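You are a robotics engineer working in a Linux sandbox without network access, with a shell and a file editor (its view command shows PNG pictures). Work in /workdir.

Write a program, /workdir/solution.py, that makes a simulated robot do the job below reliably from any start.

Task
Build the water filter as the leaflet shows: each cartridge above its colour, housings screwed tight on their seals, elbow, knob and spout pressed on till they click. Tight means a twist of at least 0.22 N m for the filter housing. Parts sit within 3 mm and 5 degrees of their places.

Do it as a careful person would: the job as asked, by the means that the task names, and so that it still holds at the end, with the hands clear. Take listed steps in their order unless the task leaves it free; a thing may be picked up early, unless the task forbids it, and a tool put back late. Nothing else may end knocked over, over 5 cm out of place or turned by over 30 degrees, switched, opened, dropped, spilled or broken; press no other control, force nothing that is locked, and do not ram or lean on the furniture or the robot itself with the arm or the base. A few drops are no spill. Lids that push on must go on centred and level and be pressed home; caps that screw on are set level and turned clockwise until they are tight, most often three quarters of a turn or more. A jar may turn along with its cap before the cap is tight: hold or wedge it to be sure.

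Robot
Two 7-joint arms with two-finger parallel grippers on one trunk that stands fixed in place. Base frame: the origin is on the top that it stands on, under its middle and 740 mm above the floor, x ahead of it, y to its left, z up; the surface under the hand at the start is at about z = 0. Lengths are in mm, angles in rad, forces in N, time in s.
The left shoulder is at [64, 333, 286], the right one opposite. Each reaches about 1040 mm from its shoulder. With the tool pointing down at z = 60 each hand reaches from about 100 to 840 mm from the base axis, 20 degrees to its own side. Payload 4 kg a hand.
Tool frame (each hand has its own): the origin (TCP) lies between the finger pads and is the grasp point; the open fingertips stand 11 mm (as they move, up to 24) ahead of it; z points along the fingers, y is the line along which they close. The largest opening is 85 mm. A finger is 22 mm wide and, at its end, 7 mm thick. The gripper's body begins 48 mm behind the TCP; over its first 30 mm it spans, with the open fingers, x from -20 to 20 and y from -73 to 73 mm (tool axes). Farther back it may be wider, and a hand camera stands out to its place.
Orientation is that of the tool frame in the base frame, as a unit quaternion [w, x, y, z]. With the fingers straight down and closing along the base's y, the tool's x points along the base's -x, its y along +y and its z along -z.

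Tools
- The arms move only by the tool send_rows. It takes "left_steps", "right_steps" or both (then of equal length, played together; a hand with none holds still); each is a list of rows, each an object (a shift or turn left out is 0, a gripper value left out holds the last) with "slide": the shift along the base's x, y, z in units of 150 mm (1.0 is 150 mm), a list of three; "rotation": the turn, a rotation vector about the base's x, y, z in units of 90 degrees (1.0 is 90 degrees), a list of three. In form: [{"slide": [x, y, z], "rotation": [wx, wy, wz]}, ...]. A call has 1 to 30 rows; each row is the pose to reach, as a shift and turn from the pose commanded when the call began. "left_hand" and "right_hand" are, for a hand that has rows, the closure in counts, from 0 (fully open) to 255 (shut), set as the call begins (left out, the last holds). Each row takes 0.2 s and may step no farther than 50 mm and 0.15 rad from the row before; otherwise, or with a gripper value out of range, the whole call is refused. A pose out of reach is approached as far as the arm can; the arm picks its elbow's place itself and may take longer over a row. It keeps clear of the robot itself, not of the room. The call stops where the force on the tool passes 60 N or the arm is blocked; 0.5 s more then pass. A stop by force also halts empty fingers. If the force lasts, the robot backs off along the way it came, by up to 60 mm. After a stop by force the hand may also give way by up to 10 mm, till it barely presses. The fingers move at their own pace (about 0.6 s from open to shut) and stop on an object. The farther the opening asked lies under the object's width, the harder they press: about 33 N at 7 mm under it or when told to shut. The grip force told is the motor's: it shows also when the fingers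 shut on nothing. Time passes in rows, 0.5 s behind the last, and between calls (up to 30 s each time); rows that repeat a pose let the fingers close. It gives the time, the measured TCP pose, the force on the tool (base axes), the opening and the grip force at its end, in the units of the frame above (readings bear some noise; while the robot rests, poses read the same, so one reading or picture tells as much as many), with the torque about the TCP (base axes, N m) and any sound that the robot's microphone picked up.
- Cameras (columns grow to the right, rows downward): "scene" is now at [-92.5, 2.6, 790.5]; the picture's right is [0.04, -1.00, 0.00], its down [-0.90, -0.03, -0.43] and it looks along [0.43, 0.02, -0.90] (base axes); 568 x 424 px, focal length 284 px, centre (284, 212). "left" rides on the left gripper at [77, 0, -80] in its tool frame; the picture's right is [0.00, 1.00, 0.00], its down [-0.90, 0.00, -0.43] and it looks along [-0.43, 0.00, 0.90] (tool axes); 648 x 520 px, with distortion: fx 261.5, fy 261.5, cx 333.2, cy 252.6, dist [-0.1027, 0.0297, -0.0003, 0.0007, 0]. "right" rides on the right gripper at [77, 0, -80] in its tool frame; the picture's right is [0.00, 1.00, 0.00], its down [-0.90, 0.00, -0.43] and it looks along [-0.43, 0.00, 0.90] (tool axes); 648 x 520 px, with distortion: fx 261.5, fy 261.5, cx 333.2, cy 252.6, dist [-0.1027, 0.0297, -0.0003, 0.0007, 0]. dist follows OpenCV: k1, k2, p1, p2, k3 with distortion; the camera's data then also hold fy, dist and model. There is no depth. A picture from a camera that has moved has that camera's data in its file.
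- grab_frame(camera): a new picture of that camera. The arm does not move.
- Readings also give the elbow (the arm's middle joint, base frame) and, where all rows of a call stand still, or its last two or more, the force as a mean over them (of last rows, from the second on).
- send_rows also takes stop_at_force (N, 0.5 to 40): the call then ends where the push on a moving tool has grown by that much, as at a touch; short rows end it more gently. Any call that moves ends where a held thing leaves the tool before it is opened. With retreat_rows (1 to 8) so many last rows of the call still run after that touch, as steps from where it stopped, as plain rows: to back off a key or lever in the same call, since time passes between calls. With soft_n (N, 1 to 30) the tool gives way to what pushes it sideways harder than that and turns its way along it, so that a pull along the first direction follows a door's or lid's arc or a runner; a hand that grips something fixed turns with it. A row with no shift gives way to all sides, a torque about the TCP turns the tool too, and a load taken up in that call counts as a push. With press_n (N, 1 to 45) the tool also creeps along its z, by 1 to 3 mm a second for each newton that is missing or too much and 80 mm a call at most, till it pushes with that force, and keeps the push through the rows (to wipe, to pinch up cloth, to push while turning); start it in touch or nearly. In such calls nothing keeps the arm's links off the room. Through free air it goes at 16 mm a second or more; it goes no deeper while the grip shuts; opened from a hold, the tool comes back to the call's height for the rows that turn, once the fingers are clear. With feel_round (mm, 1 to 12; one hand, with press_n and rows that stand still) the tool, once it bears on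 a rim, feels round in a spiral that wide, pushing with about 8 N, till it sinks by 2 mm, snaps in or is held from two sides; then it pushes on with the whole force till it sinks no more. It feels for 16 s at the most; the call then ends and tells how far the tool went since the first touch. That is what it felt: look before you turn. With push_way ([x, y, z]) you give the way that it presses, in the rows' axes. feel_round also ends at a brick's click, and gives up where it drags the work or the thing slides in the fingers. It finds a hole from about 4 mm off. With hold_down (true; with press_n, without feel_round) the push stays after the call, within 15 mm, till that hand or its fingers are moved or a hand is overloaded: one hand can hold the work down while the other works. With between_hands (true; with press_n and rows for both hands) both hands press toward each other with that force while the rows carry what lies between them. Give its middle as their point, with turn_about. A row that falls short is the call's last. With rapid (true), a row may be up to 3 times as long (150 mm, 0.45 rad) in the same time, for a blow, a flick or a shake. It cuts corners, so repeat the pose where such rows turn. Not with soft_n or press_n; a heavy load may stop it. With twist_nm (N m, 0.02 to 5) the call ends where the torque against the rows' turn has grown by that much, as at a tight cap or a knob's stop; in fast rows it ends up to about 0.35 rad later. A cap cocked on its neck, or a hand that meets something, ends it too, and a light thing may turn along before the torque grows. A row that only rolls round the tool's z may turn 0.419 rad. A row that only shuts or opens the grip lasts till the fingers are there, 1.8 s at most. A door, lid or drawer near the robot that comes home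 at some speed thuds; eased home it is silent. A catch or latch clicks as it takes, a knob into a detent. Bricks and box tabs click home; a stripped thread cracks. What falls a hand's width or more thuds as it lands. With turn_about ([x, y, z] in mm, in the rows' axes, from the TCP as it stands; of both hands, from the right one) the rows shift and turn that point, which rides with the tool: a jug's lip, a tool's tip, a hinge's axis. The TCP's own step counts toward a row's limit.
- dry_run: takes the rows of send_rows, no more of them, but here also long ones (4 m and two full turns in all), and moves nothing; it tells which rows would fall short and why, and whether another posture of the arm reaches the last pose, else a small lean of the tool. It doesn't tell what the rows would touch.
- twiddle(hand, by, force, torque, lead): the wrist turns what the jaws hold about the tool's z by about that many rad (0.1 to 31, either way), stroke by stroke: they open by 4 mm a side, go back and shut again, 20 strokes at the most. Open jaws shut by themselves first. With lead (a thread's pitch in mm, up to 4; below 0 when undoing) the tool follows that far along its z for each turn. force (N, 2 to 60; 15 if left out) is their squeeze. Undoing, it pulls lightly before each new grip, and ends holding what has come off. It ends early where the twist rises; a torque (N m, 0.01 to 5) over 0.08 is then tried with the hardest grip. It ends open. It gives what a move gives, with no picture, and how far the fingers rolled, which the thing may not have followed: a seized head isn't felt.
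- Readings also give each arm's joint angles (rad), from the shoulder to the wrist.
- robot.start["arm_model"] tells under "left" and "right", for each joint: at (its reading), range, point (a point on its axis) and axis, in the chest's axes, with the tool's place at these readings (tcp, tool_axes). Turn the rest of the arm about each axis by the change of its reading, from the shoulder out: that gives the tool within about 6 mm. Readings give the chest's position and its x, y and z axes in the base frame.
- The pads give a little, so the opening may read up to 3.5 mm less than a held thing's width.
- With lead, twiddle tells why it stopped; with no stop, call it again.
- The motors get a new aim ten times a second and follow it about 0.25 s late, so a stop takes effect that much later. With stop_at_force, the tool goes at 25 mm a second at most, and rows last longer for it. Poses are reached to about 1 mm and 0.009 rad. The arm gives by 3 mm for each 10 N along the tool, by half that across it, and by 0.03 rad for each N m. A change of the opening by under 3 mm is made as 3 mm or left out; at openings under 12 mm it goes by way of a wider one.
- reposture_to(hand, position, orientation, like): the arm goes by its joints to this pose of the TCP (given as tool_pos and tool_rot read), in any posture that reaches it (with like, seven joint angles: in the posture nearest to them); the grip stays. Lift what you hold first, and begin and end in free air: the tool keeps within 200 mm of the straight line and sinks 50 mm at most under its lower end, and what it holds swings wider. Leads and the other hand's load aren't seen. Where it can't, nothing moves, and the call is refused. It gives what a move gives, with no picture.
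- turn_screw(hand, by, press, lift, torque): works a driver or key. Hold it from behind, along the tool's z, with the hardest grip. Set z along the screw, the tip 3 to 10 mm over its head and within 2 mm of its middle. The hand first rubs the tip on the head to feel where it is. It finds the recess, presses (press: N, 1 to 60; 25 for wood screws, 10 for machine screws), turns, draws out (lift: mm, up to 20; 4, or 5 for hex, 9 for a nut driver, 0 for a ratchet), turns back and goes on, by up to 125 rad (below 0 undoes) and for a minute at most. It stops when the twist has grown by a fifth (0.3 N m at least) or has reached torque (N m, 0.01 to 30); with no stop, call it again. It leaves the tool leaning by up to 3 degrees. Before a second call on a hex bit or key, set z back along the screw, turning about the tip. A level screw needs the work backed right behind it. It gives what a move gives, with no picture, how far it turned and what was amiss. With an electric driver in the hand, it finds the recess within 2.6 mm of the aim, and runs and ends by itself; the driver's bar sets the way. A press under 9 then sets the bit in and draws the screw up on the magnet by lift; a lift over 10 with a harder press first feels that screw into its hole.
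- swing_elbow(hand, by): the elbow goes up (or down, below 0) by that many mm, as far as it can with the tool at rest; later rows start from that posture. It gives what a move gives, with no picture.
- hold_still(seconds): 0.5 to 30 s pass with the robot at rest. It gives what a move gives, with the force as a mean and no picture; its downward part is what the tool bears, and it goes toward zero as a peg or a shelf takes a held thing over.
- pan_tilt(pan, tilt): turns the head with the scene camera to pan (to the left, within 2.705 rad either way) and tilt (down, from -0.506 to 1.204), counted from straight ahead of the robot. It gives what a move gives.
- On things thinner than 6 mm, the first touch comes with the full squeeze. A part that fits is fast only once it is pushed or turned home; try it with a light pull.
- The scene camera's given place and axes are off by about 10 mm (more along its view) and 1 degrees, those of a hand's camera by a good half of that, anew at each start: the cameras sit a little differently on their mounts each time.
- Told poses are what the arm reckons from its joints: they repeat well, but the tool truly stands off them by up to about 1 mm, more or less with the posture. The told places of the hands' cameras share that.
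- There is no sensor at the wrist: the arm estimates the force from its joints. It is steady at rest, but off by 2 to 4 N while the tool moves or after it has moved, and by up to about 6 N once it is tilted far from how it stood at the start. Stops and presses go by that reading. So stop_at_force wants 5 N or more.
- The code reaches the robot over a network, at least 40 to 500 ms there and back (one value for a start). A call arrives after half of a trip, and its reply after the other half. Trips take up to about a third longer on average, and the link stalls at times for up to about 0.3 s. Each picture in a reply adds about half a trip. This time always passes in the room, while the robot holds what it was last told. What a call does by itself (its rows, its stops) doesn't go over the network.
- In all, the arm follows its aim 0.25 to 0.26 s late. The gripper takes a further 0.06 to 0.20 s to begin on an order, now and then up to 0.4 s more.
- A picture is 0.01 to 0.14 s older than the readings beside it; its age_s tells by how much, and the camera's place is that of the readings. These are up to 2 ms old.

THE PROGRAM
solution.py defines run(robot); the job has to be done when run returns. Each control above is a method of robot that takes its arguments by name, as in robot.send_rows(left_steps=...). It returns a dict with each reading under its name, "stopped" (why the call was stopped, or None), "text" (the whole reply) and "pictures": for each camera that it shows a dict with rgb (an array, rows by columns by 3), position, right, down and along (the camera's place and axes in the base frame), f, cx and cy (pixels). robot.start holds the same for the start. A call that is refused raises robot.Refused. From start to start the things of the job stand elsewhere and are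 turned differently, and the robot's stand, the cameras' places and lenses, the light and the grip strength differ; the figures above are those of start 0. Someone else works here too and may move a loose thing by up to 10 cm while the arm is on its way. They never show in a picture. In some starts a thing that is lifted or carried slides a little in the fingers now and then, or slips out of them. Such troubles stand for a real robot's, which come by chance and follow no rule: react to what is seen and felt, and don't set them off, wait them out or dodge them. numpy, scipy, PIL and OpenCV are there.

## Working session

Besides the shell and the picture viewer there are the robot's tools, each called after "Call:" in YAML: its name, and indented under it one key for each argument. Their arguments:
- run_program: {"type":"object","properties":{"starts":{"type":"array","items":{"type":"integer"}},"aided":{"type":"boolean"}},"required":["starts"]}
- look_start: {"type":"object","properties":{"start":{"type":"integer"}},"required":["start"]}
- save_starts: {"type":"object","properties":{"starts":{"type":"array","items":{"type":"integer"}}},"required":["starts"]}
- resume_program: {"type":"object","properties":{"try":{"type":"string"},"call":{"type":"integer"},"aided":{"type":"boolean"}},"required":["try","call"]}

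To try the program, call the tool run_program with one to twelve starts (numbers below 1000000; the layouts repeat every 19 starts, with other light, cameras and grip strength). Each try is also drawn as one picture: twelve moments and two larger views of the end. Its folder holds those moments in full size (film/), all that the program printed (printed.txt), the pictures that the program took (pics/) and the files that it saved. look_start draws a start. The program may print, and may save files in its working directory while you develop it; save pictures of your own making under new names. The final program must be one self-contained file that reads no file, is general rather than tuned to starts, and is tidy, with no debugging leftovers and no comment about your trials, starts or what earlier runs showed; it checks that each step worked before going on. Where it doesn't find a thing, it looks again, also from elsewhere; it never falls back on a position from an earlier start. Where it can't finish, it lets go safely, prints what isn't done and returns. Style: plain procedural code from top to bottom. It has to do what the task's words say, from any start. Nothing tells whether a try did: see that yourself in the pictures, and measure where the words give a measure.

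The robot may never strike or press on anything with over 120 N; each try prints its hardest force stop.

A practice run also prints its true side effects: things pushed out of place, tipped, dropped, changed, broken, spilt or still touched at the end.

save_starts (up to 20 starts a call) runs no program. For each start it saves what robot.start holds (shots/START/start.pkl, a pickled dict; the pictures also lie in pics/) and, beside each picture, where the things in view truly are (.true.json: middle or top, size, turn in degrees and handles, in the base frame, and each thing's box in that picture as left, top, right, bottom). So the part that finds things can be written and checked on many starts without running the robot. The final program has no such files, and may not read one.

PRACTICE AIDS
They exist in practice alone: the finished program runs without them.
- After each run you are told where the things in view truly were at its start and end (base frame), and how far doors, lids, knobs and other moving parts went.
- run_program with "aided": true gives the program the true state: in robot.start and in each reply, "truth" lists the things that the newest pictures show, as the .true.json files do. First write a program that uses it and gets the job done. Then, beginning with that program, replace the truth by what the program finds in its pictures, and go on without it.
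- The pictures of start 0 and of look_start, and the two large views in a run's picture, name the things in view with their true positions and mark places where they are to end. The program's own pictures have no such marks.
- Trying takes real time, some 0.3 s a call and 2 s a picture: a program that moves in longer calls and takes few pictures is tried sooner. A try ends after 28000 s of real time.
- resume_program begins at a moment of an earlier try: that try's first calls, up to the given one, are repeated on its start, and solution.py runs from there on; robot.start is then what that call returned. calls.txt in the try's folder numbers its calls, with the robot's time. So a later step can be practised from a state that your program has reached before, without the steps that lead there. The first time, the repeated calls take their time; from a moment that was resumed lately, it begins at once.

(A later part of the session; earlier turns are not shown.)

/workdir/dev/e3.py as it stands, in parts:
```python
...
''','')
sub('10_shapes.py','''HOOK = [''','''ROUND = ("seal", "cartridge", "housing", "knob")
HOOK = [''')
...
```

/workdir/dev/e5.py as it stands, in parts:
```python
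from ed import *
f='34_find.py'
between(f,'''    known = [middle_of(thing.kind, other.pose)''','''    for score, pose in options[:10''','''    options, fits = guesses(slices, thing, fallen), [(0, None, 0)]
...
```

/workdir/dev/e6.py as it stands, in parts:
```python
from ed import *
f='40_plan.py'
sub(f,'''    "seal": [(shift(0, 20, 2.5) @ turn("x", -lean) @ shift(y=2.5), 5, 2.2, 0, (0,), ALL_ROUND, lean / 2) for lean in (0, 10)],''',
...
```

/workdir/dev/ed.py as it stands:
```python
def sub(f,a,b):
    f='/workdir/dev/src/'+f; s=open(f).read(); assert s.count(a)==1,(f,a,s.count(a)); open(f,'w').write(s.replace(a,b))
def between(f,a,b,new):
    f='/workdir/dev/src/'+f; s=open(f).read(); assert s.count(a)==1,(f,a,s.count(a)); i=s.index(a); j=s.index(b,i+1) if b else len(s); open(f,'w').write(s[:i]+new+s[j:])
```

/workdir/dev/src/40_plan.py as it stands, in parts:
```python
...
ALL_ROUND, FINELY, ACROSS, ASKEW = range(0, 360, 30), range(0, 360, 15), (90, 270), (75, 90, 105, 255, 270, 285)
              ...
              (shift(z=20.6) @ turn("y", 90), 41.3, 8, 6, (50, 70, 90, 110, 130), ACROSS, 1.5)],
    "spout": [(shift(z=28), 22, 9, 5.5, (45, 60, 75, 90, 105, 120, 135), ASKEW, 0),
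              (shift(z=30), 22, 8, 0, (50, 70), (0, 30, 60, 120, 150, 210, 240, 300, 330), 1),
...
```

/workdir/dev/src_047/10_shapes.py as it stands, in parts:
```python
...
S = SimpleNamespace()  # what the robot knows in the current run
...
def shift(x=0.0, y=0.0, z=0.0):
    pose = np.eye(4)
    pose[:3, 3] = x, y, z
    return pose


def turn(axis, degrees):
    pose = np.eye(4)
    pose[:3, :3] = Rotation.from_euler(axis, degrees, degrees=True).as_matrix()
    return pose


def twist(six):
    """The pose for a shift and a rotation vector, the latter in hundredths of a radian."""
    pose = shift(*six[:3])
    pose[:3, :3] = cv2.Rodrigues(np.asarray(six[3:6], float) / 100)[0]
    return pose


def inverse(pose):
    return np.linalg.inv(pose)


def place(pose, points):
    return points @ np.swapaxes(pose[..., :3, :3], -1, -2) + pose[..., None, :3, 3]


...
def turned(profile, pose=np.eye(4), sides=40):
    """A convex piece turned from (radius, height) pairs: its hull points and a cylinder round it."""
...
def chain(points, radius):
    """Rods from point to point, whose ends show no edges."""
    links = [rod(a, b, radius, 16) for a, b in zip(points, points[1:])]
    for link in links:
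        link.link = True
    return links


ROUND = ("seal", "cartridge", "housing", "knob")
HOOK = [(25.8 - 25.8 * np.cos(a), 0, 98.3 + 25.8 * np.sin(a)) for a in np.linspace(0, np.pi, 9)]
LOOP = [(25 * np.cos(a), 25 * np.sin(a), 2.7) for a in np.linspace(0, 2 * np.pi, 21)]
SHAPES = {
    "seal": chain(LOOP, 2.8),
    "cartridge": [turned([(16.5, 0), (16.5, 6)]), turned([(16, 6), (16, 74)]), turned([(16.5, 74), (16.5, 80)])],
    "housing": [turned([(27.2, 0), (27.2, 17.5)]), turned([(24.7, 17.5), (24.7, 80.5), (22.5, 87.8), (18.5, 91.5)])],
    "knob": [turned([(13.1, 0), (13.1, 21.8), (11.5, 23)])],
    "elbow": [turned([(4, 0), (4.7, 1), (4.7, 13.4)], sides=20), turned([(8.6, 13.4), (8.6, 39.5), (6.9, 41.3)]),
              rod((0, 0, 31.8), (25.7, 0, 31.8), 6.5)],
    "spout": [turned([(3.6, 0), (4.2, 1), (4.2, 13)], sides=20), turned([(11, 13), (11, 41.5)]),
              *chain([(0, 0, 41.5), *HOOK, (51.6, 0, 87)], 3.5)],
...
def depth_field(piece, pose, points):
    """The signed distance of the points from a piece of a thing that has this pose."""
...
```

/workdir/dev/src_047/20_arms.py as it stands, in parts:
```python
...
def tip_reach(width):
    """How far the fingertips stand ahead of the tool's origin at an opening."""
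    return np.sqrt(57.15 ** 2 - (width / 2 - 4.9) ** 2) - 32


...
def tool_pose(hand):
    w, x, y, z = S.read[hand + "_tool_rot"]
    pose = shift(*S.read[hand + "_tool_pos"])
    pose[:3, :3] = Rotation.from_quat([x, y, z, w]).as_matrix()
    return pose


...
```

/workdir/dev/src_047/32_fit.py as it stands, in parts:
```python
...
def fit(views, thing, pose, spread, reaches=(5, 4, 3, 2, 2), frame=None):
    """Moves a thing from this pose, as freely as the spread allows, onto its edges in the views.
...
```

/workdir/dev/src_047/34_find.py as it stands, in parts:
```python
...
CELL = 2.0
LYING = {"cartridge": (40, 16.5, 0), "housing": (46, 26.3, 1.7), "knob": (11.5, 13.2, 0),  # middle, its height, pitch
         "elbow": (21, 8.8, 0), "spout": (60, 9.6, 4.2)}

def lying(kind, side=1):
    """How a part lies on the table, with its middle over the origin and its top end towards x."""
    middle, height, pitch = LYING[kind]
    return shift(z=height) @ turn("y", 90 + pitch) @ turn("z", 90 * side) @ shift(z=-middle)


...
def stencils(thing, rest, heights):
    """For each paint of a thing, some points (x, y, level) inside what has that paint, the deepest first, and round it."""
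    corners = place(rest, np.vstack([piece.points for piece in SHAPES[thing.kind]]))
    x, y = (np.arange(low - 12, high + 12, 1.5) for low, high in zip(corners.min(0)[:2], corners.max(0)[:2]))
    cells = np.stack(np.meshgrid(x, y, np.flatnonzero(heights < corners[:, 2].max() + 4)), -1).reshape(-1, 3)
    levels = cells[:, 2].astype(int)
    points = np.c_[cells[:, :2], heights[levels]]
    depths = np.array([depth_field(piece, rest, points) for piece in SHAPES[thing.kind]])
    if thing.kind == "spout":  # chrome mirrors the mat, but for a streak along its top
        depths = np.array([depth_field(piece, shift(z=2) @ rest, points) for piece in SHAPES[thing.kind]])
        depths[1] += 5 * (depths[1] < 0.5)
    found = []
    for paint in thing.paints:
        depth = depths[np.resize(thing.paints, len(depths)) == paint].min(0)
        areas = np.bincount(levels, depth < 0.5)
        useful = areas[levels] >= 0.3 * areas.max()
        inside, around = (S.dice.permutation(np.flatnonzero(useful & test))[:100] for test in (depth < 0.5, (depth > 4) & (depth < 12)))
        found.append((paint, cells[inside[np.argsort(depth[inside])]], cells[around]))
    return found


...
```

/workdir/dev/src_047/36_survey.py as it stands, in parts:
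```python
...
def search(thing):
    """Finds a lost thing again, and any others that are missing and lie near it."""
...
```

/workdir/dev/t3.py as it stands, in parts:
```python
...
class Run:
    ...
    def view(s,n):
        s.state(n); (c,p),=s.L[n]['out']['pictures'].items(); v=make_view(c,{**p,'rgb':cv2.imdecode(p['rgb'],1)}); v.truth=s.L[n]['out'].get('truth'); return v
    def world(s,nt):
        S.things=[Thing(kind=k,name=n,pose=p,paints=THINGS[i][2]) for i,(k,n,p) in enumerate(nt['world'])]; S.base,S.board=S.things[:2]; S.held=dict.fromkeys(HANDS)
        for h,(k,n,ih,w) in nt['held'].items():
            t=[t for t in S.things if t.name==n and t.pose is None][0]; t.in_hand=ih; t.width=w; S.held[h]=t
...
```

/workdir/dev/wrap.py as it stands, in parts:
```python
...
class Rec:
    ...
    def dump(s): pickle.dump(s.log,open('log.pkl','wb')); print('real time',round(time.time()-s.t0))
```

View /tmp/a.png

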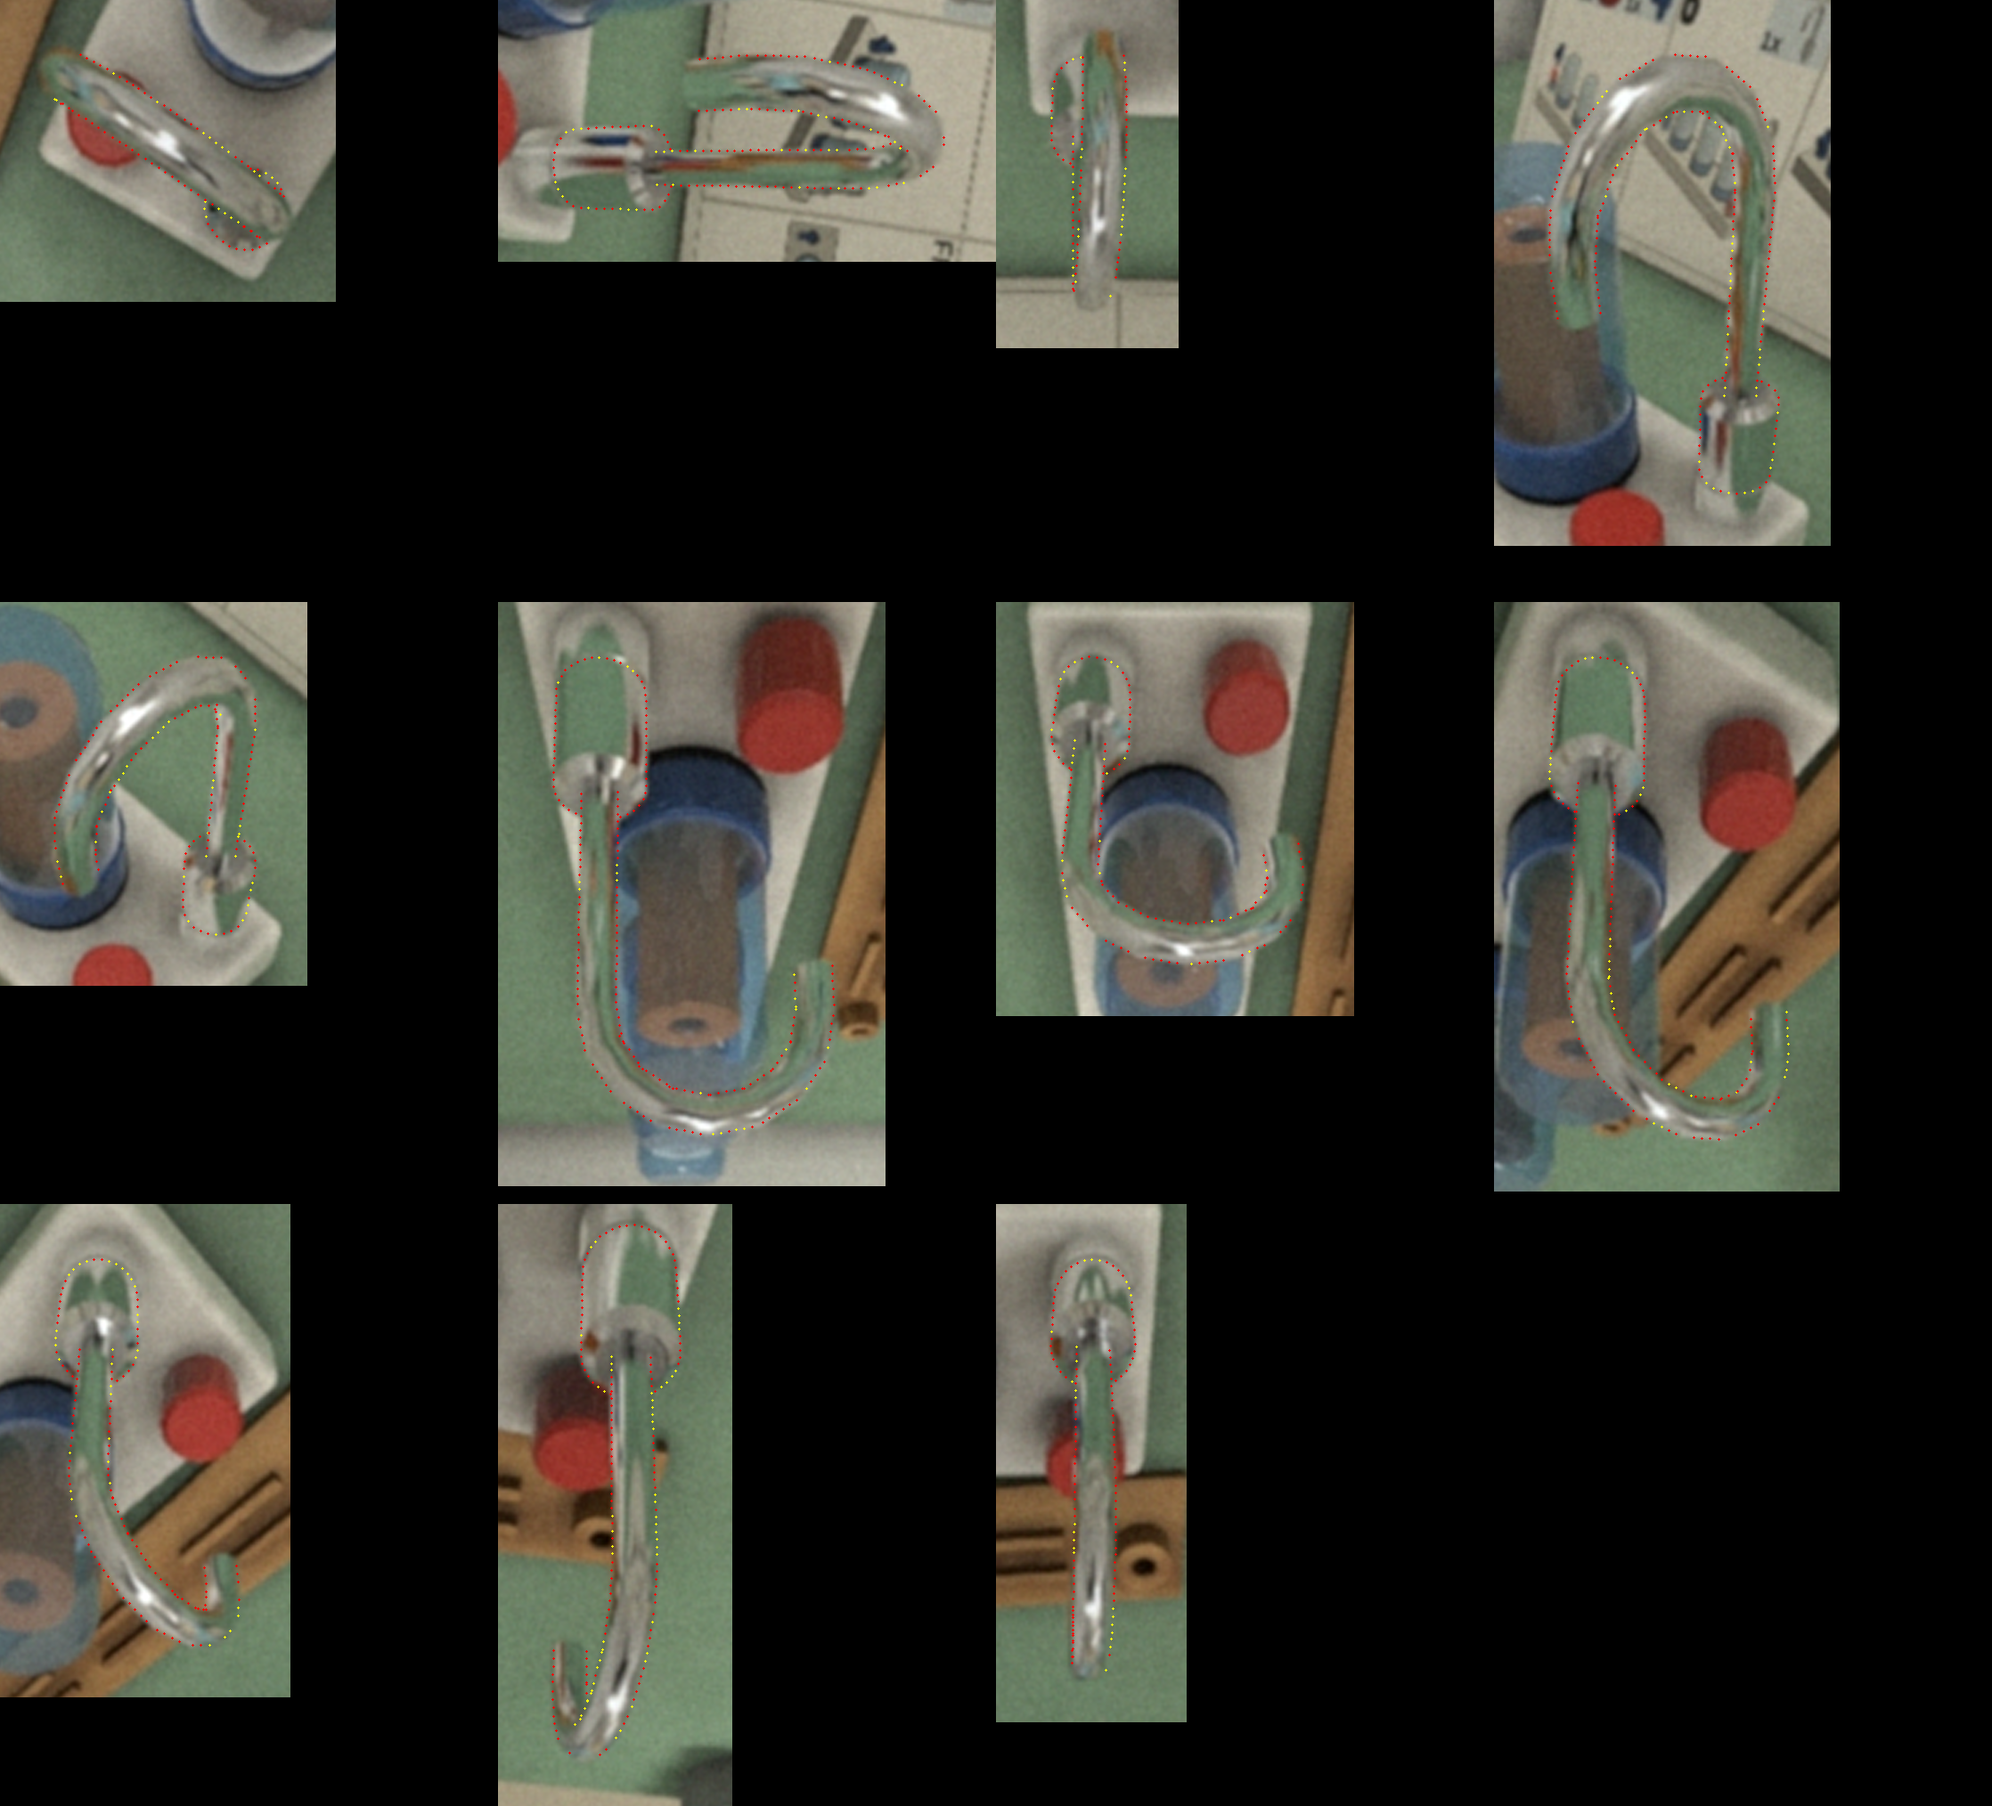

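```bash
cd /workdir/runs; cat > ../dev/s3.py <<'E'
import sys,glob,re
import numpy as np
n={}
for pat in sys.argv[1:]:
  for d in sorted(glob.glob(pat)):
    L=open(d+'/dbg.txt').read().split('\n'); fam=''
    for i,l in enumerate(L):
        if ' move ' in l: fam=re.search(r'\(.*\)',l).group(0)
        m=re.search(r'held (\d+) prior (\D+) ([\d.]+) at .* tilt ([\d.]+) yaw (\S+) \| err (\S+) true tilt (\d+)',l)
        if not m: continue
        k=m.group(2).split()[-1]; n[k]=n.get(k,0)+1
        e=np.array(m.group(6).split(','),float); s=re.search(r'SLID \D+ ([\d.]+) at .* tilt ([\d.]+) yaw (\S+) \| err (\S+)',L[i+1])
        if s or np.linalg.norm(e)>4.5 and 'start15' not in d: print(k[:4],d[1:3]+'_'+d[9:],l.split()[0],fam.replace(' ',''),'prior',m.group(3),m.group(6),'t',m.group(4),'true',m.group(7),*(('-> ',s.group(1),s.group(4),'t',s.group(2)) if s else ()))
print(n)
E
python ../dev/s3.py '04[68]_start*' | sort
```

```text
cart 46_14 267 (0,0,0,0) prior 0.59 -0.7,-0.0,0.2 t 0.2 true 0 ->  0.76 1.1,0.0,1.0 t 1.7
cart 46_17 372 (0,0,0,0) prior 0.55 0.1,-0.1,-0.3 t 0.6 true 0 ->  0.73 0.9,1.0,0.5 t 0.9
cart 46_18 271 (0,0,0,0) prior 0.48 -0.1,0.5,0.9 t 0.3 true 0 ->  0.83 0.1,-0.3,1.0 t 2.8
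cart 46_18 360 (0,0,0,0) prior 0.69 0.2,1.0,0.5 t 0.1 true 0 ->  0.84 -1.2,-1.3,1.7 t 2.6
cart 46_6 278 (0,0,0,0) prior 0.54 0.9,0.6,-0.3 t 0.4 true 1 ->  0.76 0.9,-1.1,1.0 t 1.2
cart 46_6 382 (0,0,0,0) prior 0.36 0.6,-0.3,3.9 t 0.2 true 1 ->  0.70 -0.8,-0.2,0.3 t 3.0
cart 46_8 284 (0,0,0,0) prior 0.58 1.5,0.4,0.1 t 0.2 true 0 ->  0.76 -0.3,-0.0,1.1 t 1.1
cart 46_9 360 (0,0,0,0) prior 0.40 -0.3,-2.8,-0.3 t 0.3 true 0 ->  0.66 0.4,-0.8,2.4 t 4.4
cart 46_9 449 (1,55,180,0) prior 0.53 0.3,0.0,-2.3 t 0.2 true 1 ->  0.72 -0.4,-1.9,0.7 t 0.9
cart 48_0 303 (0,0,0,0) prior 0.53 -4.2,-0.8,0.3 t 0.1 true 0 ->  0.71 -1.6,-1.1,-3.6 t 6.5
cart 48_12 396 (0,0,0,0) prior 0.44 -0.6,-1.0,-0.2 t 0.1 true 0 ->  0.74 -0.4,-0.1,-0.1 t 2.6
cart 48_12 427 (0,0,0,0) prior 0.53 0.4,-0.5,-1.2 t 0.2 true 0 ->  0.79 1.6,0.3,-2.8 t 2.3
cart 48_14 266 (0,0,0,0) prior 0.62 -0.5,0.0,-0.1 t 0.4 true 0 ->  0.80 1.5,-1.3,1.0 t 2.6
cart 48_15 307 (0,0,0,0) prior 0.57 -0.9,-0.9,-0.4 t 0.3 true 0 ->  0.74 -0.6,-0.2,-2.7 t 6.2
cart 48_16 393 (1,40,0,0) prior 0.23 1.4,0.7,8.2 t 0.3 true 1 ->  0.54 5.2,4.6,5.8 t 1.8
cart 48_16 399 (1,40,0,0) prior 0.35 6.0,-2.5,5.7 t 0.2 true 1 ->  0.63 1.3,-0.4,0.5 t 0.3
cart 48_2 353 (0,0,0,0) prior 0.60 1.6,-0.8,0.4 t 0.3 true 1 ->  0.80 2.8,-0.2,-2.5 t 6.1
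cart 48_3 290 (0,20,180,0) prior 0.49 -0.0,-1.3,-1.0 t 0.3 true 0 ->  0.69 0.1,-1.1,-3.0 t 2.1
cart 48_9 308 (0,0,0,0) prior 0.40 0.4,0.4,8.3 t 0.1 true 0 ->  0.67 0.1,0.1,-0.2 t 0.8
elbo 46_17 301 (2,90,0,270) prior 0.33 3.3,-1.4,1.0 t 90.0 true 90 ->  0.86 2.1,-0.4,1.1 t 89.0
elbo 46_17 799 (0,0,0,270) prior 0.04 0.3,-3.5,1.0 t 0.3 true 1 ->  0.85 0.4,-0.4,2.3 t 0.5
elbo 46_6 772 (3,110,0,90) prior 0.17 1.9,-0.6,1.6 t 89.8 true 92 ->  0.89 1.0,0.3,-0.1 t 90.6
elbo 46_9 959 (0,0,0,90) prior 0.15 1.8,-1.4,1.3 t 0.1 true 1 ->  0.90 1.1,-0.6,2.4 t 0.5
elbo 48_10 709 (3,90,0,270) prior 0.47 1.5,-0.2,3.7 t 89.8 true 90 ->  0.95 0.2,-0.5,2.2 t 90.2
elbo 48_10 765 (2,45,0,270) prior 0.39 1.4,-2.0,-0.7 t 0.2 true 3 ->  0.88 0.6,-1.5,1.4 t 1.4
elbo 48_12 823 (2,90,0,270) prior 0.39 1.9,1.1,-3.8 t 90.1 true 81 ->  0.95 1.6,0.9,0.3 t 82.6
elbo 48_16 1077 (2,30,0,90) prior 0.70 -0.6,-0.4,1.2 t 0.4 true 2 ->  0.87 -0.6,-0.1,1.5 t 1.5
elbo 48_16 1083 (2,30,0,90) prior 0.39 0.2,2.3,-0.8 t 0.3 true 0 ->  0.78 0.1,0.6,1.3 t 5.2
elbo 48_2 772 (2,45,0,270) prior 0.53 2.2,-2.5,-0.8 t 0.1 true 2 ->  0.86 1.1,-1.3,1.4 t 0.9
elbo 48_2 815 (0,0,0,270) prior 0.11 -0.2,-4.7,1.2 t 0.3 true 1 ->  0.88 -0.2,-1.3,2.5 t 0.9
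elbo 48_9 847 (0,0,0,90) prior 0.31 -1.1,1.7,0.5 t 0.2 true 1 ->  0.75 -1.2,1.0,2.2 t 0.3
hous 46_14 446 (1,60,180,0) prior 0.65 0.2,1.0,-0.3 t 0.3 true 1 ->  0.84 0.7,1.3,0.7 t 0.7
hous 46_17 618 (1,75,180,0) prior 0.53 0.9,0.5,-0.5 t 0.2 true 0 ->  0.79 1.9,0.9,-0.3 t 0.2
hous 46_18 418 (1,60,180,0) prior 0.66 0.6,-0.7,0.7 t 92.2 true 92 ->  0.92 1.5,0.2,0.8 t 92.6
hous 46_18 794 (1,60,180,0) prior 0.60 -0.4,0.8,-0.5 t 0.1 true 1 ->  0.85 -0.5,1.4,0.9 t 1.3
hous 46_6 471 (0,0,0,0) prior 0.47 4.1,1.1,0.8 t 0.3 true 0 ->  0.81 1.8,-0.2,2.2 t 2.4
hous 46_6 480 (0,0,0,0) prior 0.67 1.5,-1.0,1.2 t 0.1 true 2 ->  0.93 0.5,-0.9,1.7 t 0.5
hous 46_8 388 (1,60,0,0) prior 0.53 0.9,0.6,0.7 t 0.1 true 0 ->  0.71 0.4,0.4,0.7 t 2.5
hous 46_9 523 (1,75,180,0) prior 0.55 -1.8,-1.1,0.2 t 0.2 true 0 ->  0.72 -0.6,-0.1,-0.1 t 2.4
hous 46_9 599 (1,60,180,0) prior 0.27 0.1,-5.3,2.4 t 0.2 true 2 ->  0.88 -2.5,-2.7,-0.7 t 0.8
hous 48_1 1766 (0,0,0,0) prior 0.44 2.7,-0.0,-0.5 t 0.4 true 0 ->  0.70 0.5,0.4,0.2 t 2.9
hous 48_1 403 (1,60,0,0) prior 0.52 -0.2,0.1,0.7 t 0.1 true 1 ->  0.73 -0.4,0.6,1.1 t 1.7
hous 48_1 425 (0,0,0,0) prior 0.60 -1.5,-2.7,-1.3 t 0.1 true 0 ->  0.78 0.3,0.4,0.4 t 4.0
hous 48_10 485 (1,75,180,0) prior 0.62 0.3,-0.6,1.4 t 0.1 true 2 ->  0.88 -0.8,1.4,1.1 t 2.0
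hous 48_10 580 (1,60,180,0) prior 0.55 0.1,-0.6,-1.8 t 0.2 true 2 ->  0.91 1.0,0.8,-0.2 t 1.3
hous 48_10 619 (0,0,0,0) prior 0.50 1.0,0.3,5.8 t 0.2 true 0 ->  0.79 -0.2,0.7,-0.8 t 0.5
hous 48_11 621 (2,105,0,0) prior 0.20 -0.7,1.5,1.7 t 91.7 true 88 ->  0.92 -0.8,0.7,0.8 t 88.0
hous 48_11 658 (1,60,0,0) prior 0.18 -2.0,2.3,6.1 t 0.2 true 3 ->  0.76 -0.4,-0.3,1.2 t 1.9
hous 48_12 508 (1,35,0,0) prior 0.32 0.0,0.2,2.7 t 0.1 true 2 ->  0.80 -2.2,-3.5,-0.5 t 5.8
hous 48_13 366 (1,60,180,0) prior 0.64 -0.5,0.4,1.0 t 0.1 true 0 ->  0.80 -0.4,-0.2,1.1 t 0.8
hous 48_14 373 (1,60,180,0) prior 0.65 -1.4,0.2,0.5 t 91.3 true 92 ->  0.82 -1.5,0.3,0.0 t 92.4
hous 48_15 427 (1,45,180,0) prior 0.39 0.9,-1.7,4.7 t 0.1 true 4 ->  0.98 1.4,-1.8,2.8 t 3.4
hous 48_15 509 (1,45,180,0) prior 0.21 -0.1,0.2,6.2 t 0.2 true 1 ->  0.97 -0.7,0.8,3.9 t 2.9
hous 48_16 603 (1,35,0,0) prior 0.40 1.5,0.7,1.1 t 0.3 true 0 ->  0.66 4.0,1.8,-0.3 t 8.3
hous 48_16 627 (0,0,0,0) prior 0.54 -1.9,2.0,0.2 t 0.3 true 0 ->  0.70 -0.7,0.2,0.5 t 4.4
hous 48_2 598 (1,60,180,0) prior 0.60 -0.2,-0.3,0.0 t 91.6 true 92 ->  0.82 -1.3,0.2,0.3 t 92.9
hous 48_2 614 (1,60,180,0) prior 0.20 -4.0,-1.1,0.8 t 0.4 true 6 ->  0.70 -0.9,0.6,0.9 t 3.9
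hous 48_3 473 (1,45,180,0) prior 0.64 0.2,0.3,-0.9 t 0.1 true 1 ->  0.93 -0.6,-0.4,0.5 t 1.5
hous 48_3 499 (0,0,0,0) prior 0.56 -0.3,-3.0,-0.9 t 0.1 true 0 ->  0.76 0.3,0.0,-0.4 t 4.9
hous 48_9 536 (0,0,0,0) prior 0.60 -1.1,-4.2,0.1 t 0.4 true 0 ->  0.77 -0.1,-2.1,1.5 t 0.7
knob 46_14 712 (0,0,0,0) prior 0.63 0.1,-0.2,2.5 t 0.7 true 6 ->  1.00 -0.4,-0.6,1.7 t 3.2
knob 46_17 677 (0,0,0,0) prior 0.50 0.4,-1.0,2.5 t 0.2 true 0 ->  0.97 0.1,-1.1,1.4 t 0.8
knob 48_11 734 (0,0,0,0) prior 0.00 -0.1,-0.2,-0.2 t 0.3 true 1 ->  0.41 -2.5,-4.1,3.4 t 6.5
knob 48_3 666 (1,32,0,0) prior 0.97 2.0,4.2,-0.6 t 0.1 true 0
knob 48_3 669 (1,32,0,0) prior 0.94 2.2,4.1,-0.9 t 0.4 true 1
seal 46_10 158 (0,0,0,0) prior 0.67 -0.8,0.6,-4.5 t 0.1 true 5
seal 46_10 162 (0,0,0,0) prior 0.65 -0.1,1.5,-4.4 t 0.2 true 5
seal 46_10 165 (0,0,0,0) prior 0.66 -0.6,1.4,-4.1 t 0.2 true 5 ->  0.96 -0.2,1.0,-0.6 t 9.2
seal 46_10 256 (1,0,180,0) prior 0.59 -0.8,1.6,-1.9 t 23.8 true 22 ->  0.95 -0.7,0.2,0.3 t 22.0
seal 46_10 267 (1,0,180,0) prior 0.54 0.6,0.5,-1.4 t 0.1 true 9 ->  1.00 0.9,0.5,0.1 t 1.3
seal 46_10 289 (1,0,180,0) prior 0.68 0.7,0.5,-0.5 t 0.1 true 8 ->  1.00 0.8,0.6,0.3 t 1.5
seal 46_11 206 (0,0,180,0) prior 0.63 0.6,-1.1,-2.8 t 0.6 true 5 ->  0.98 -0.1,-0.6,0.7 t 8.5
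seal 46_12 130 (1,0,180,0) prior 0.66 0.1,0.5,-4.7 t 0.1 true 5 ->  0.89 1.8,-0.6,2.1 t 7.1
seal 46_12 219 (1,0,180,0) prior 0.59 0.3,0.6,-4.1 t 0.3 true 4 ->  0.93 0.7,-0.8,1.8 t 7.4
seal 46_15 207 (0,0,180,0) prior 0.61 0.3,-0.6,-2.4 t 0.4 true 6 ->  0.95 -0.4,0.3,0.9 t 8.9
seal 46_17 167 (0,0,0,0) prior 0.65 -0.0,0.1,-2.5 t 0.2 true 2 ->  0.96 0.2,-0.5,1.0 t 8.4
seal 46_3 138 (1,0,180,0) prior 0.65 0.9,0.1,-3.1 t 0.3 true 3 ->  0.93 1.1,-1.3,2.5 t 7.5
spou 46_14 865 (0,45,0,270) prior 0.61 -0.4,-1.2,0.7 t 0.2 true 1 ->  0.82 -1.0,-7.6,2.8 t 1.0
spou 46_14 868 (0,45,0,270) prior 0.90 -1.3,-7.5,2.9 t 0.2 true 1
spou 46_17 866 (0,45,0,270) prior 0.68 1.0,-0.2,-0.2 t 0.3 true 2 ->  0.86 1.0,4.5,-1.1 t 5.3
spou 46_18 1151 (0,75,0,270) prior 0.60 1.2,-0.7,-0.6 t 94.1 true 95 ->  0.78 2.1,-0.7,-2.4 t 95.6
spou 46_18 1185 (0,45,180,270) prior 0.40 -0.3,2.5,0.5 t 94.8 true 95 ->  0.61 1.0,-0.2,1.8 t 94.2
spou 46_6 917 (0,45,180,270) prior 0.63 -2.4,3.1,2.3 t 94.1 true 94
spou 46_6 936 (0,45,180,270) prior 0.63 0.6,-2.5,4.3 t 0.1 true 1
spou 46_6 939 (0,45,180,270) prior 0.55 0.6,-2.3,3.7 t 0.4 true 1 ->  0.73 0.8,-2.5,4.1 t 0.3
spou 46_6 944 (0,45,180,270) prior 0.47 0.7,-3.1,4.7 t 0.2 true 2 ->  0.64 0.9,-2.8,5.3 t 1.0
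spou 46_6 946 (0,45,180,270) prior 0.62 0.8,-2.6,4.7 t 1.0 true 2
spou 46_6 957 (0,45,180,270) prior 0.47 4.8,-1.2,2.6 t 94.2 true 95
spou 46_6 960 (0,45,180,270) prior 0.47 5.5,-1.1,2.3 t 94.2 true 95 ->  0.65 4.5,-0.6,2.1 t 95.2
spou 46_6 988 (0,45,180,270) prior 0.40 -1.3,0.4,-2.1 t 0.3 true 2 ->  0.58 -1.4,-2.1,-7.7 t 2.5
spou 46_6 991 (0,45,180,270) prior 0.55 -1.1,-2.8,-8.2 t 0.5 true 3
spou 46_8 926 (0,75,0,270) prior 0.50 0.1,2.0,-1.3 t 94.3 true 94 ->  0.71 0.8,5.0,-6.8 t 92.0
spou 46_8 929 (0,75,0,270) prior 0.57 1.2,4.7,-7.1 t 94.2 true 96
spou 46_8 956 (0,45,0,270) prior 0.67 0.2,-0.5,-0.4 t 94.8 true 94 ->  0.84 0.2,-1.5,-0.6 t 92.8
spou 48_0 871 (0,45,0,270) prior 0.56 0.6,-0.7,-0.9 t 0.0 true 1 ->  0.71 1.5,2.9,-2.6 t 0.7
spou 48_1 2107 (0,105,180,255) prior 0.58 0.6,-1.1,-1.3 t 96.9 true 94 ->  0.74 -0.0,0.1,-0.5 t 95.4
spou 48_1 2117 (0,105,180,255) prior 0.38 -0.2,0.4,-1.0 t 94.2 true 93 ->  0.80 0.5,1.3,1.8 t 94.2
spou 48_1 2193 (1,50,0,300) prior 0.60 -2.2,1.6,1.1 t 0.3 true 3 ->  0.78 -3.3,2.1,-0.3 t 2.9
spou 48_10 877 (0,45,0,270) prior 0.45 1.6,-5.9,0.7 t 0.2 true 3 ->  0.87 1.8,2.8,-1.1 t 7.3
spou 48_11 866 (0,45,0,270) prior 0.52 -0.4,-0.8,0.6 t 0.2 true 1 ->  0.84 0.7,4.7,-0.1 t 5.2
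spou 48_11 869 (0,45,0,270) prior 0.90 1.1,5.3,-0.1 t 0.3 true 4
spou 48_16 1115 (0,90,180,270) prior 0.47 0.7,2.1,0.3 t 94.3 true 92 ->  0.75 0.8,1.0,3.2 t 92.5
spou 48_2 871 (0,45,0,270) prior 0.50 0.4,-2.3,1.8 t 0.3 true 1 ->  0.75 -1.3,-6.4,1.9 t 3.0
spou 48_2 874 (0,45,0,270) prior 0.77 -1.1,-6.3,1.5 t 0.3 true 2
{'seal': 138, 'cartridge': 162, 'housing': 396, 'knob': 54, 'elbow': 145, 'spout': 76}
```

```bash
cd /workdir/dev; cat > /tmp/e.py <<'E'
from ed import *
sub('10_shapes.py','HOOK = [(25.8 - 25.8 * np.cos(a), 0, 98.3 + 25.8 * np.sin(a)) for a in np.linspace(0, np.pi, 9)]','HOOK = [(26 - 26 * np.cos(a), 0, 99.5 + 26 * np.sin(a)) for a in np.linspace(0, np.pi, 9)]')
between('10_shapes.py','    "spout": [turned','}\n','''    "spout": [turned([(3.8, 0), (4.5, 1), (4.5, 14)], sides=20), turned([(11.4, 14), (11.4, 41), (5, 45)]),
              *chain([(0, 0, 45), *HOOK, (52, 0, 87.5)], 4.4)],
''')
sub('34_find.py','''LYING = {"cartridge": (40, 16.5, 0), "housing": (46, 26.3, 1.7), "knob": (11.5, 13.2, 0),  # middle, its height, pitch
         "elbow": (21, 8.8, 0), "spout": (60, 9.6, 4.2)}''','''LYING = {"cartridge": (40, 16.5, 0, 0), "housing": (46, 26.3, 1.7, 0), "knob": (11.5, 13.2, 0, 0),
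         "elbow": (21, 8.8, 0, 0), "spout": (60, 10.1, 4, 2.3)}  # the middle, its height, the pitch and the roll''')
sub('34_find.py','''    middle, height, pitch = LYING[kind]
    return shift(z=height) @ turn("y", 90 + pitch) @ turn("z", 90 * side) @ shift(z=-middle)''','''    middle, height, pitch, roll = LYING[kind]
    return shift(z=height) @ turn("y", 90 + pitch) @ turn("z", (90 - roll) * side) @ shift(z=-middle)''')
sub('34_find.py','''        depths = np.array([depth_field(piece, shift(z=2) @ rest, points) for piece in SHAPES[thing.kind]])
''','''        depths = np.array([depth_field(piece, shift(z=2) @ rest, points) + 0.5 for piece in SHAPES[thing.kind]])
''')
between('40_plan.py','    "spout": [(shift(z=28)','}\n','''    "spout": [(shift(z=28), 23, 9, 5.5, (45, 60, 75, 90, 105, 120, 135), ASKEW, 0),
              (shift(z=30), 23, 8, 0, (50, 70), (0, 30, 60, 120, 150, 210, 240, 300, 330), 1),
              *[(shift(x, 0, z), 9, 7, 4, (70, 90, 110), ASKEW, 8 + x / 20) for x, z in ((0, 59), (0, 85), (52, 95))]],
''')
E
PYTHONPATH=. python /tmp/e.py; cat t1.py | head -20; cat a2.py; python - <<'E'
exec(open('/workdir/dev/t3.py').read())
for s in (1,-1):
    p=lying('spout',s); P=[place(p,x.points)[:,2].min() for x in SHAPES['spout']]; print(np.round(P,1), p[2,:3].round(3))
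E
```

```text
import glob,pickle,time,json,sys
src=''.join(open(f).read() for f in sorted(glob.glob('/workdir/dev/src/*.py')))+open('/workdir/dev/aid.py').read()
exec(src)
class R: pass
def load(n):
    r=R(); r.start=pickle.load(open(f'/workdir/shots/{n}/start.pkl','rb'))
    tr={}
    for c in ('scene','left','right'):
        for t in json.load(open(f'/workdir/shots/{n}/pics/000_{c}.true.json'))['things']: tr[(t['name'],tuple(t['centre']))]=t
    r.start['truth']=list(tr.values()); boot(r); truth_world(r); return r
# replay the survey's thinking on logged views
exec(open('t3.py').read())
def resurvey(name):
    global scan_table
    r=Run(name); begin(S.robot); S.base_place=r_bp=pickle.load(open(r.dir+'/notes.pkl','rb'))['base_place']; S.furniture=[None]
    V=[r.view(i) for i in r.pics]; V=[v for v in V if v.camera!='scene'][:12]
    truth=[t for v in V for t in v.truth]
    scan_table=lambda off=0: V if off==0 else []
    t0=time.process_time(); survey(); out=[]
    TN={'housing':'filter housing','seal':'housing seal','white cartridge':'sediment cartridge','black cartridge':'carbon cartridge','orange cartridge':'mineral cartridge','knob':'valve knob','elbow':'inlet elbow','spout':'swivel spout'}
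    for t in S.things:
        if t.pose is None: out.append(t.name+' MISSING'); continue
        m=(t.pose@shift(*{'elbow':(8.75,0,21),'spout':(22.5,0,65),'base':(0,0,25),'board':(0,0,12),'housing':(0,0,46),'cartridge':(0,0,40),'knob':(0,0,11.5),'seal':(0,0,2.5)}[t.kind]))[:3,3]
        d=min((m-u['centre'] for u in truth if u['name']==TN.get(t.name,t.name)),key=np.linalg.norm)
        if np.linalg.norm(d)>1.8 or t.kind=='base': out.append(f'{t.name} {d.round(1)}')
    print(name,round(time.process_time()-t0),out,flush=True)
    pickle.dump(dict(world=[(t.kind,t.name,t.pose) for t in S.things],heights=S.dev_heights,wall=S.wall,base_place=S.base_place,read=S.read,start=S.robot.start),open(f'worlds/{int(name.split("start")[1])%19}.pkl','wb'))
if __name__=='__main__':
    for n in sys.argv[1:]: resurvey(n)
[ 8.8  0.1  3.   2.2  1.4  0.6  0.1 -0.2 -0.2 -0.1  0.3  0.9] [-0.04  1.   -0.07]
[ 8.8  0.1  3.   2.2  1.4  0.6  0.1 -0.2 -0.2 -0.1  0.3  0.9] [-0.04 -1.   -0.07]
```

```bash
cd /workdir/dev; cat > c9.py <<'E'
# replay of held-part measurements under several policies
exec(open('/workdir/dev/t3.py').read())
TN={'housing':'filter housing','seal':'housing seal','white cartridge':'sediment cartridge','black cartridge':'carbon cartridge','orange cartridge':'mineral cartridge','knob':'valve knob','elbow':'inlet elbow','spout':'swivel spout'}
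MID={'elbow':(8.75,0,21),'spout':(22.5,0,65),'housing':(0,0,46),'cartridge':(0,0,40),'knob':(0,0,11.5)}
def fit_h(hand,view,start,slide,sw):
    thing,tool=S.held[hand],tool_pose(hand); pinch=shift(z=tip_reach(thing.width)-8)
    start=pinch@twist([slide[0],0,slide[1],0,slide[2],0])@inverse(pinch)@start
    pose,share=fit([view],thing,tool@start,[1,.3,1,.3,sw,.3] ,(8,6,4,3,2,2) if sw>2 else (6,4,3,2,2),tool@pinch)
    return inverse(tool)@pose,share
def delta(a,b,w):
    pinch=shift(z=tip_reach(w)-8); d=inverse(pinch)@a@inverse(b)@pinch
    return d[:3,3],np.degrees(Rotation.from_matrix(d[:3,:3]).as_rotvec())
out=[]
for name in sys.argv[2:]:
  R_=Run(name); cur=None
  for i,nt in enumerate(R_.notes):
    if nt['kind']=='seal': continue
    if nt['text']=='looks' or nt['text'].startswith('held'):
        R_.world(nt); v=R_.view(nt['pic']); hand=v.camera; th=S.held[hand]; tool=tool_pose(hand)
        tr=[t for t in v.truth or [] if t['name']==TN[nt['name']]]
        if nt['text']=='looks':
            ih=th.in_hand
            if th.kind=='spout': ih=ih@shift(z=-1)
            cur=dict(run=name,n=nt['n'],kind=th.kind,w=th.width,ih=ih,looks=fit_h(hand,v,ih,(0,0,0),.5),obs=[]); out.append(cur)
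        elif cur and tr:
            t=min(tr,key=lambda t:np.linalg.norm(t['centre']-tool[:3,3])); L=cur['looks'][0]
            un=fit([v],th,tool@L,np.full(6,.01),(2,))[1]
            F=[fit_h(hand,v,L,(0,0,0),.5)]
            if max(un,F[0][1])<.85:
                F+=[fit_h(hand,v,L,s,.5) for s in list(product((0,-6,6),(0,-6,6),(0,)))[1:]+[(0,0,a) for a in (-6,6,-12,12,-20,20)]]
                F+=[fit_h(hand,v,max(F,key=lambda p:p[1])[0],(0,0,0),5)]
            cur['obs'].append(dict(n=nt['n'],tool=tool,true=t,un=un,F=[(f,s,*delta(f,L,th.width)) for f,s in F],old=nt['pose']))
pickle.dump(out,open(sys.argv[1],'wb'))
E
(time python c9.py /tmp/h1.pkl 046_start{6,8,9,14,17,18} 048_start{0,1,2} ) 2>&1 | tail -4 & (python c9.py /tmp/h2.pkl 048_start{3,9,10,11,12,13,14,15,16} ) 2>&1 | tail -4; wait
```

```text
Still running in the background as job /tmp/bash_jobs.1000/41d6c9dbda52 (pid 9593).
```

```bash
cd /workdir/runs; grep -n -E "SETBACK|move |REFUSED|refound|slipped" 048_start1/dbg.txt | sed -n '7,70p' | cut -c1-210
```

```text
145: 374 p374  583.5 move housing right (1, 60, 0, 0) open 73.0 last False cost 9.0
157: 409 p409  634.9 move housing right (0, 0, 0, 0) open 73.0 last True cost 1.0
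175: 447 p447  761.3 move housing right (1, 35, 0, 0) open 64.0 last False cost 9.7
176: 456 p447  785.7   REFUSED it found no way there; nothing moved
177: 457 p447  785.7   REFUSED it found no way there; nothing moved
178: 458 p447  785.7   REFUSED it found no way there; nothing moved
179: 458 p447  785.7 SETBACK the right arm does not take the posture asked
180: 458 p447  785.7 move housing right (1, 60, 180, 0) open 73.0 last False cost 10.8
190: 497 p497  840.8 move housing left (0, 0, 0, 0) open 73.0 last True cost 1.3
192: 519 p519  872.4 SETBACK the housing is not where it was
208: 752 p752 1233.2 SETBACK the housing was not found
224: 983 p983 1594.2 SETBACK the housing was not found
243:1249 p1249 2018.4 SETBACK the housing was not found
247:1333 p1330 2154.6   REFUSED it found no way there; nothing moved
248:1334 p1330 2154.6   REFUSED it found no way there; nothing moved
249:1335 p1330 2154.6   REFUSED it found no way there; nothing moved
262:1523 p1523 2448.2 SETBACK the housing was not found
275:1740 p1740 2791.7 refound housing 0.00 at 357.8,369.2,46.0 tilt 0.0 yaw -4.0 | err -0.2,0.2,0.0 true tilt 0 yaw -120.0
276:1740 p1740 2791.7 move housing left (0, 0, 0, 0) open 73.0 last True cost 2.3
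293:1786 p1786 2915.8 move housing left (1, 45, 180, 0) open 64.0 last False cost 10.3
300:1821 p1821 2968.5 SETBACK no clear way for the left arm
305:1845 p1845 3020.8 move housing right (0, 0, 0, 0) open 73.0 last True cost 1.9
321:1903 p1903 3172.9 move knob left (0, 20, 0, 0) open 50.0 last True cost 2.9
337:1947 p1947 3236.2 SETBACK no grip found for the elbow
338:1948 p1947 3260.4 SETBACK no grip found for the elbow
339:1949 p1947 3282.7 move elbow right (3, 110, 0, 270) open 65.3 last False cost 28.6
349:1991 p1991 3355.2 move elbow left (2, 45, 0, 270) open 58.5 last False cost 17.3
361:2042 p2042 3436.4 move elbow left (0, 0, 0, 270) open 58.5 last True cost 4.4
376:2088 p2088 3498.8 move spout left (0, 105, 180, 255) open 31.0 last False cost 29.7
388:2126 p2126 3565.9 move spout right (0, 45, 0, 270) open 46.0 last False cost 16.1
400:2178 p2178 3661.8 move spout right (1, 50, 0, 300) open 46.0 last True cost 5.4
```

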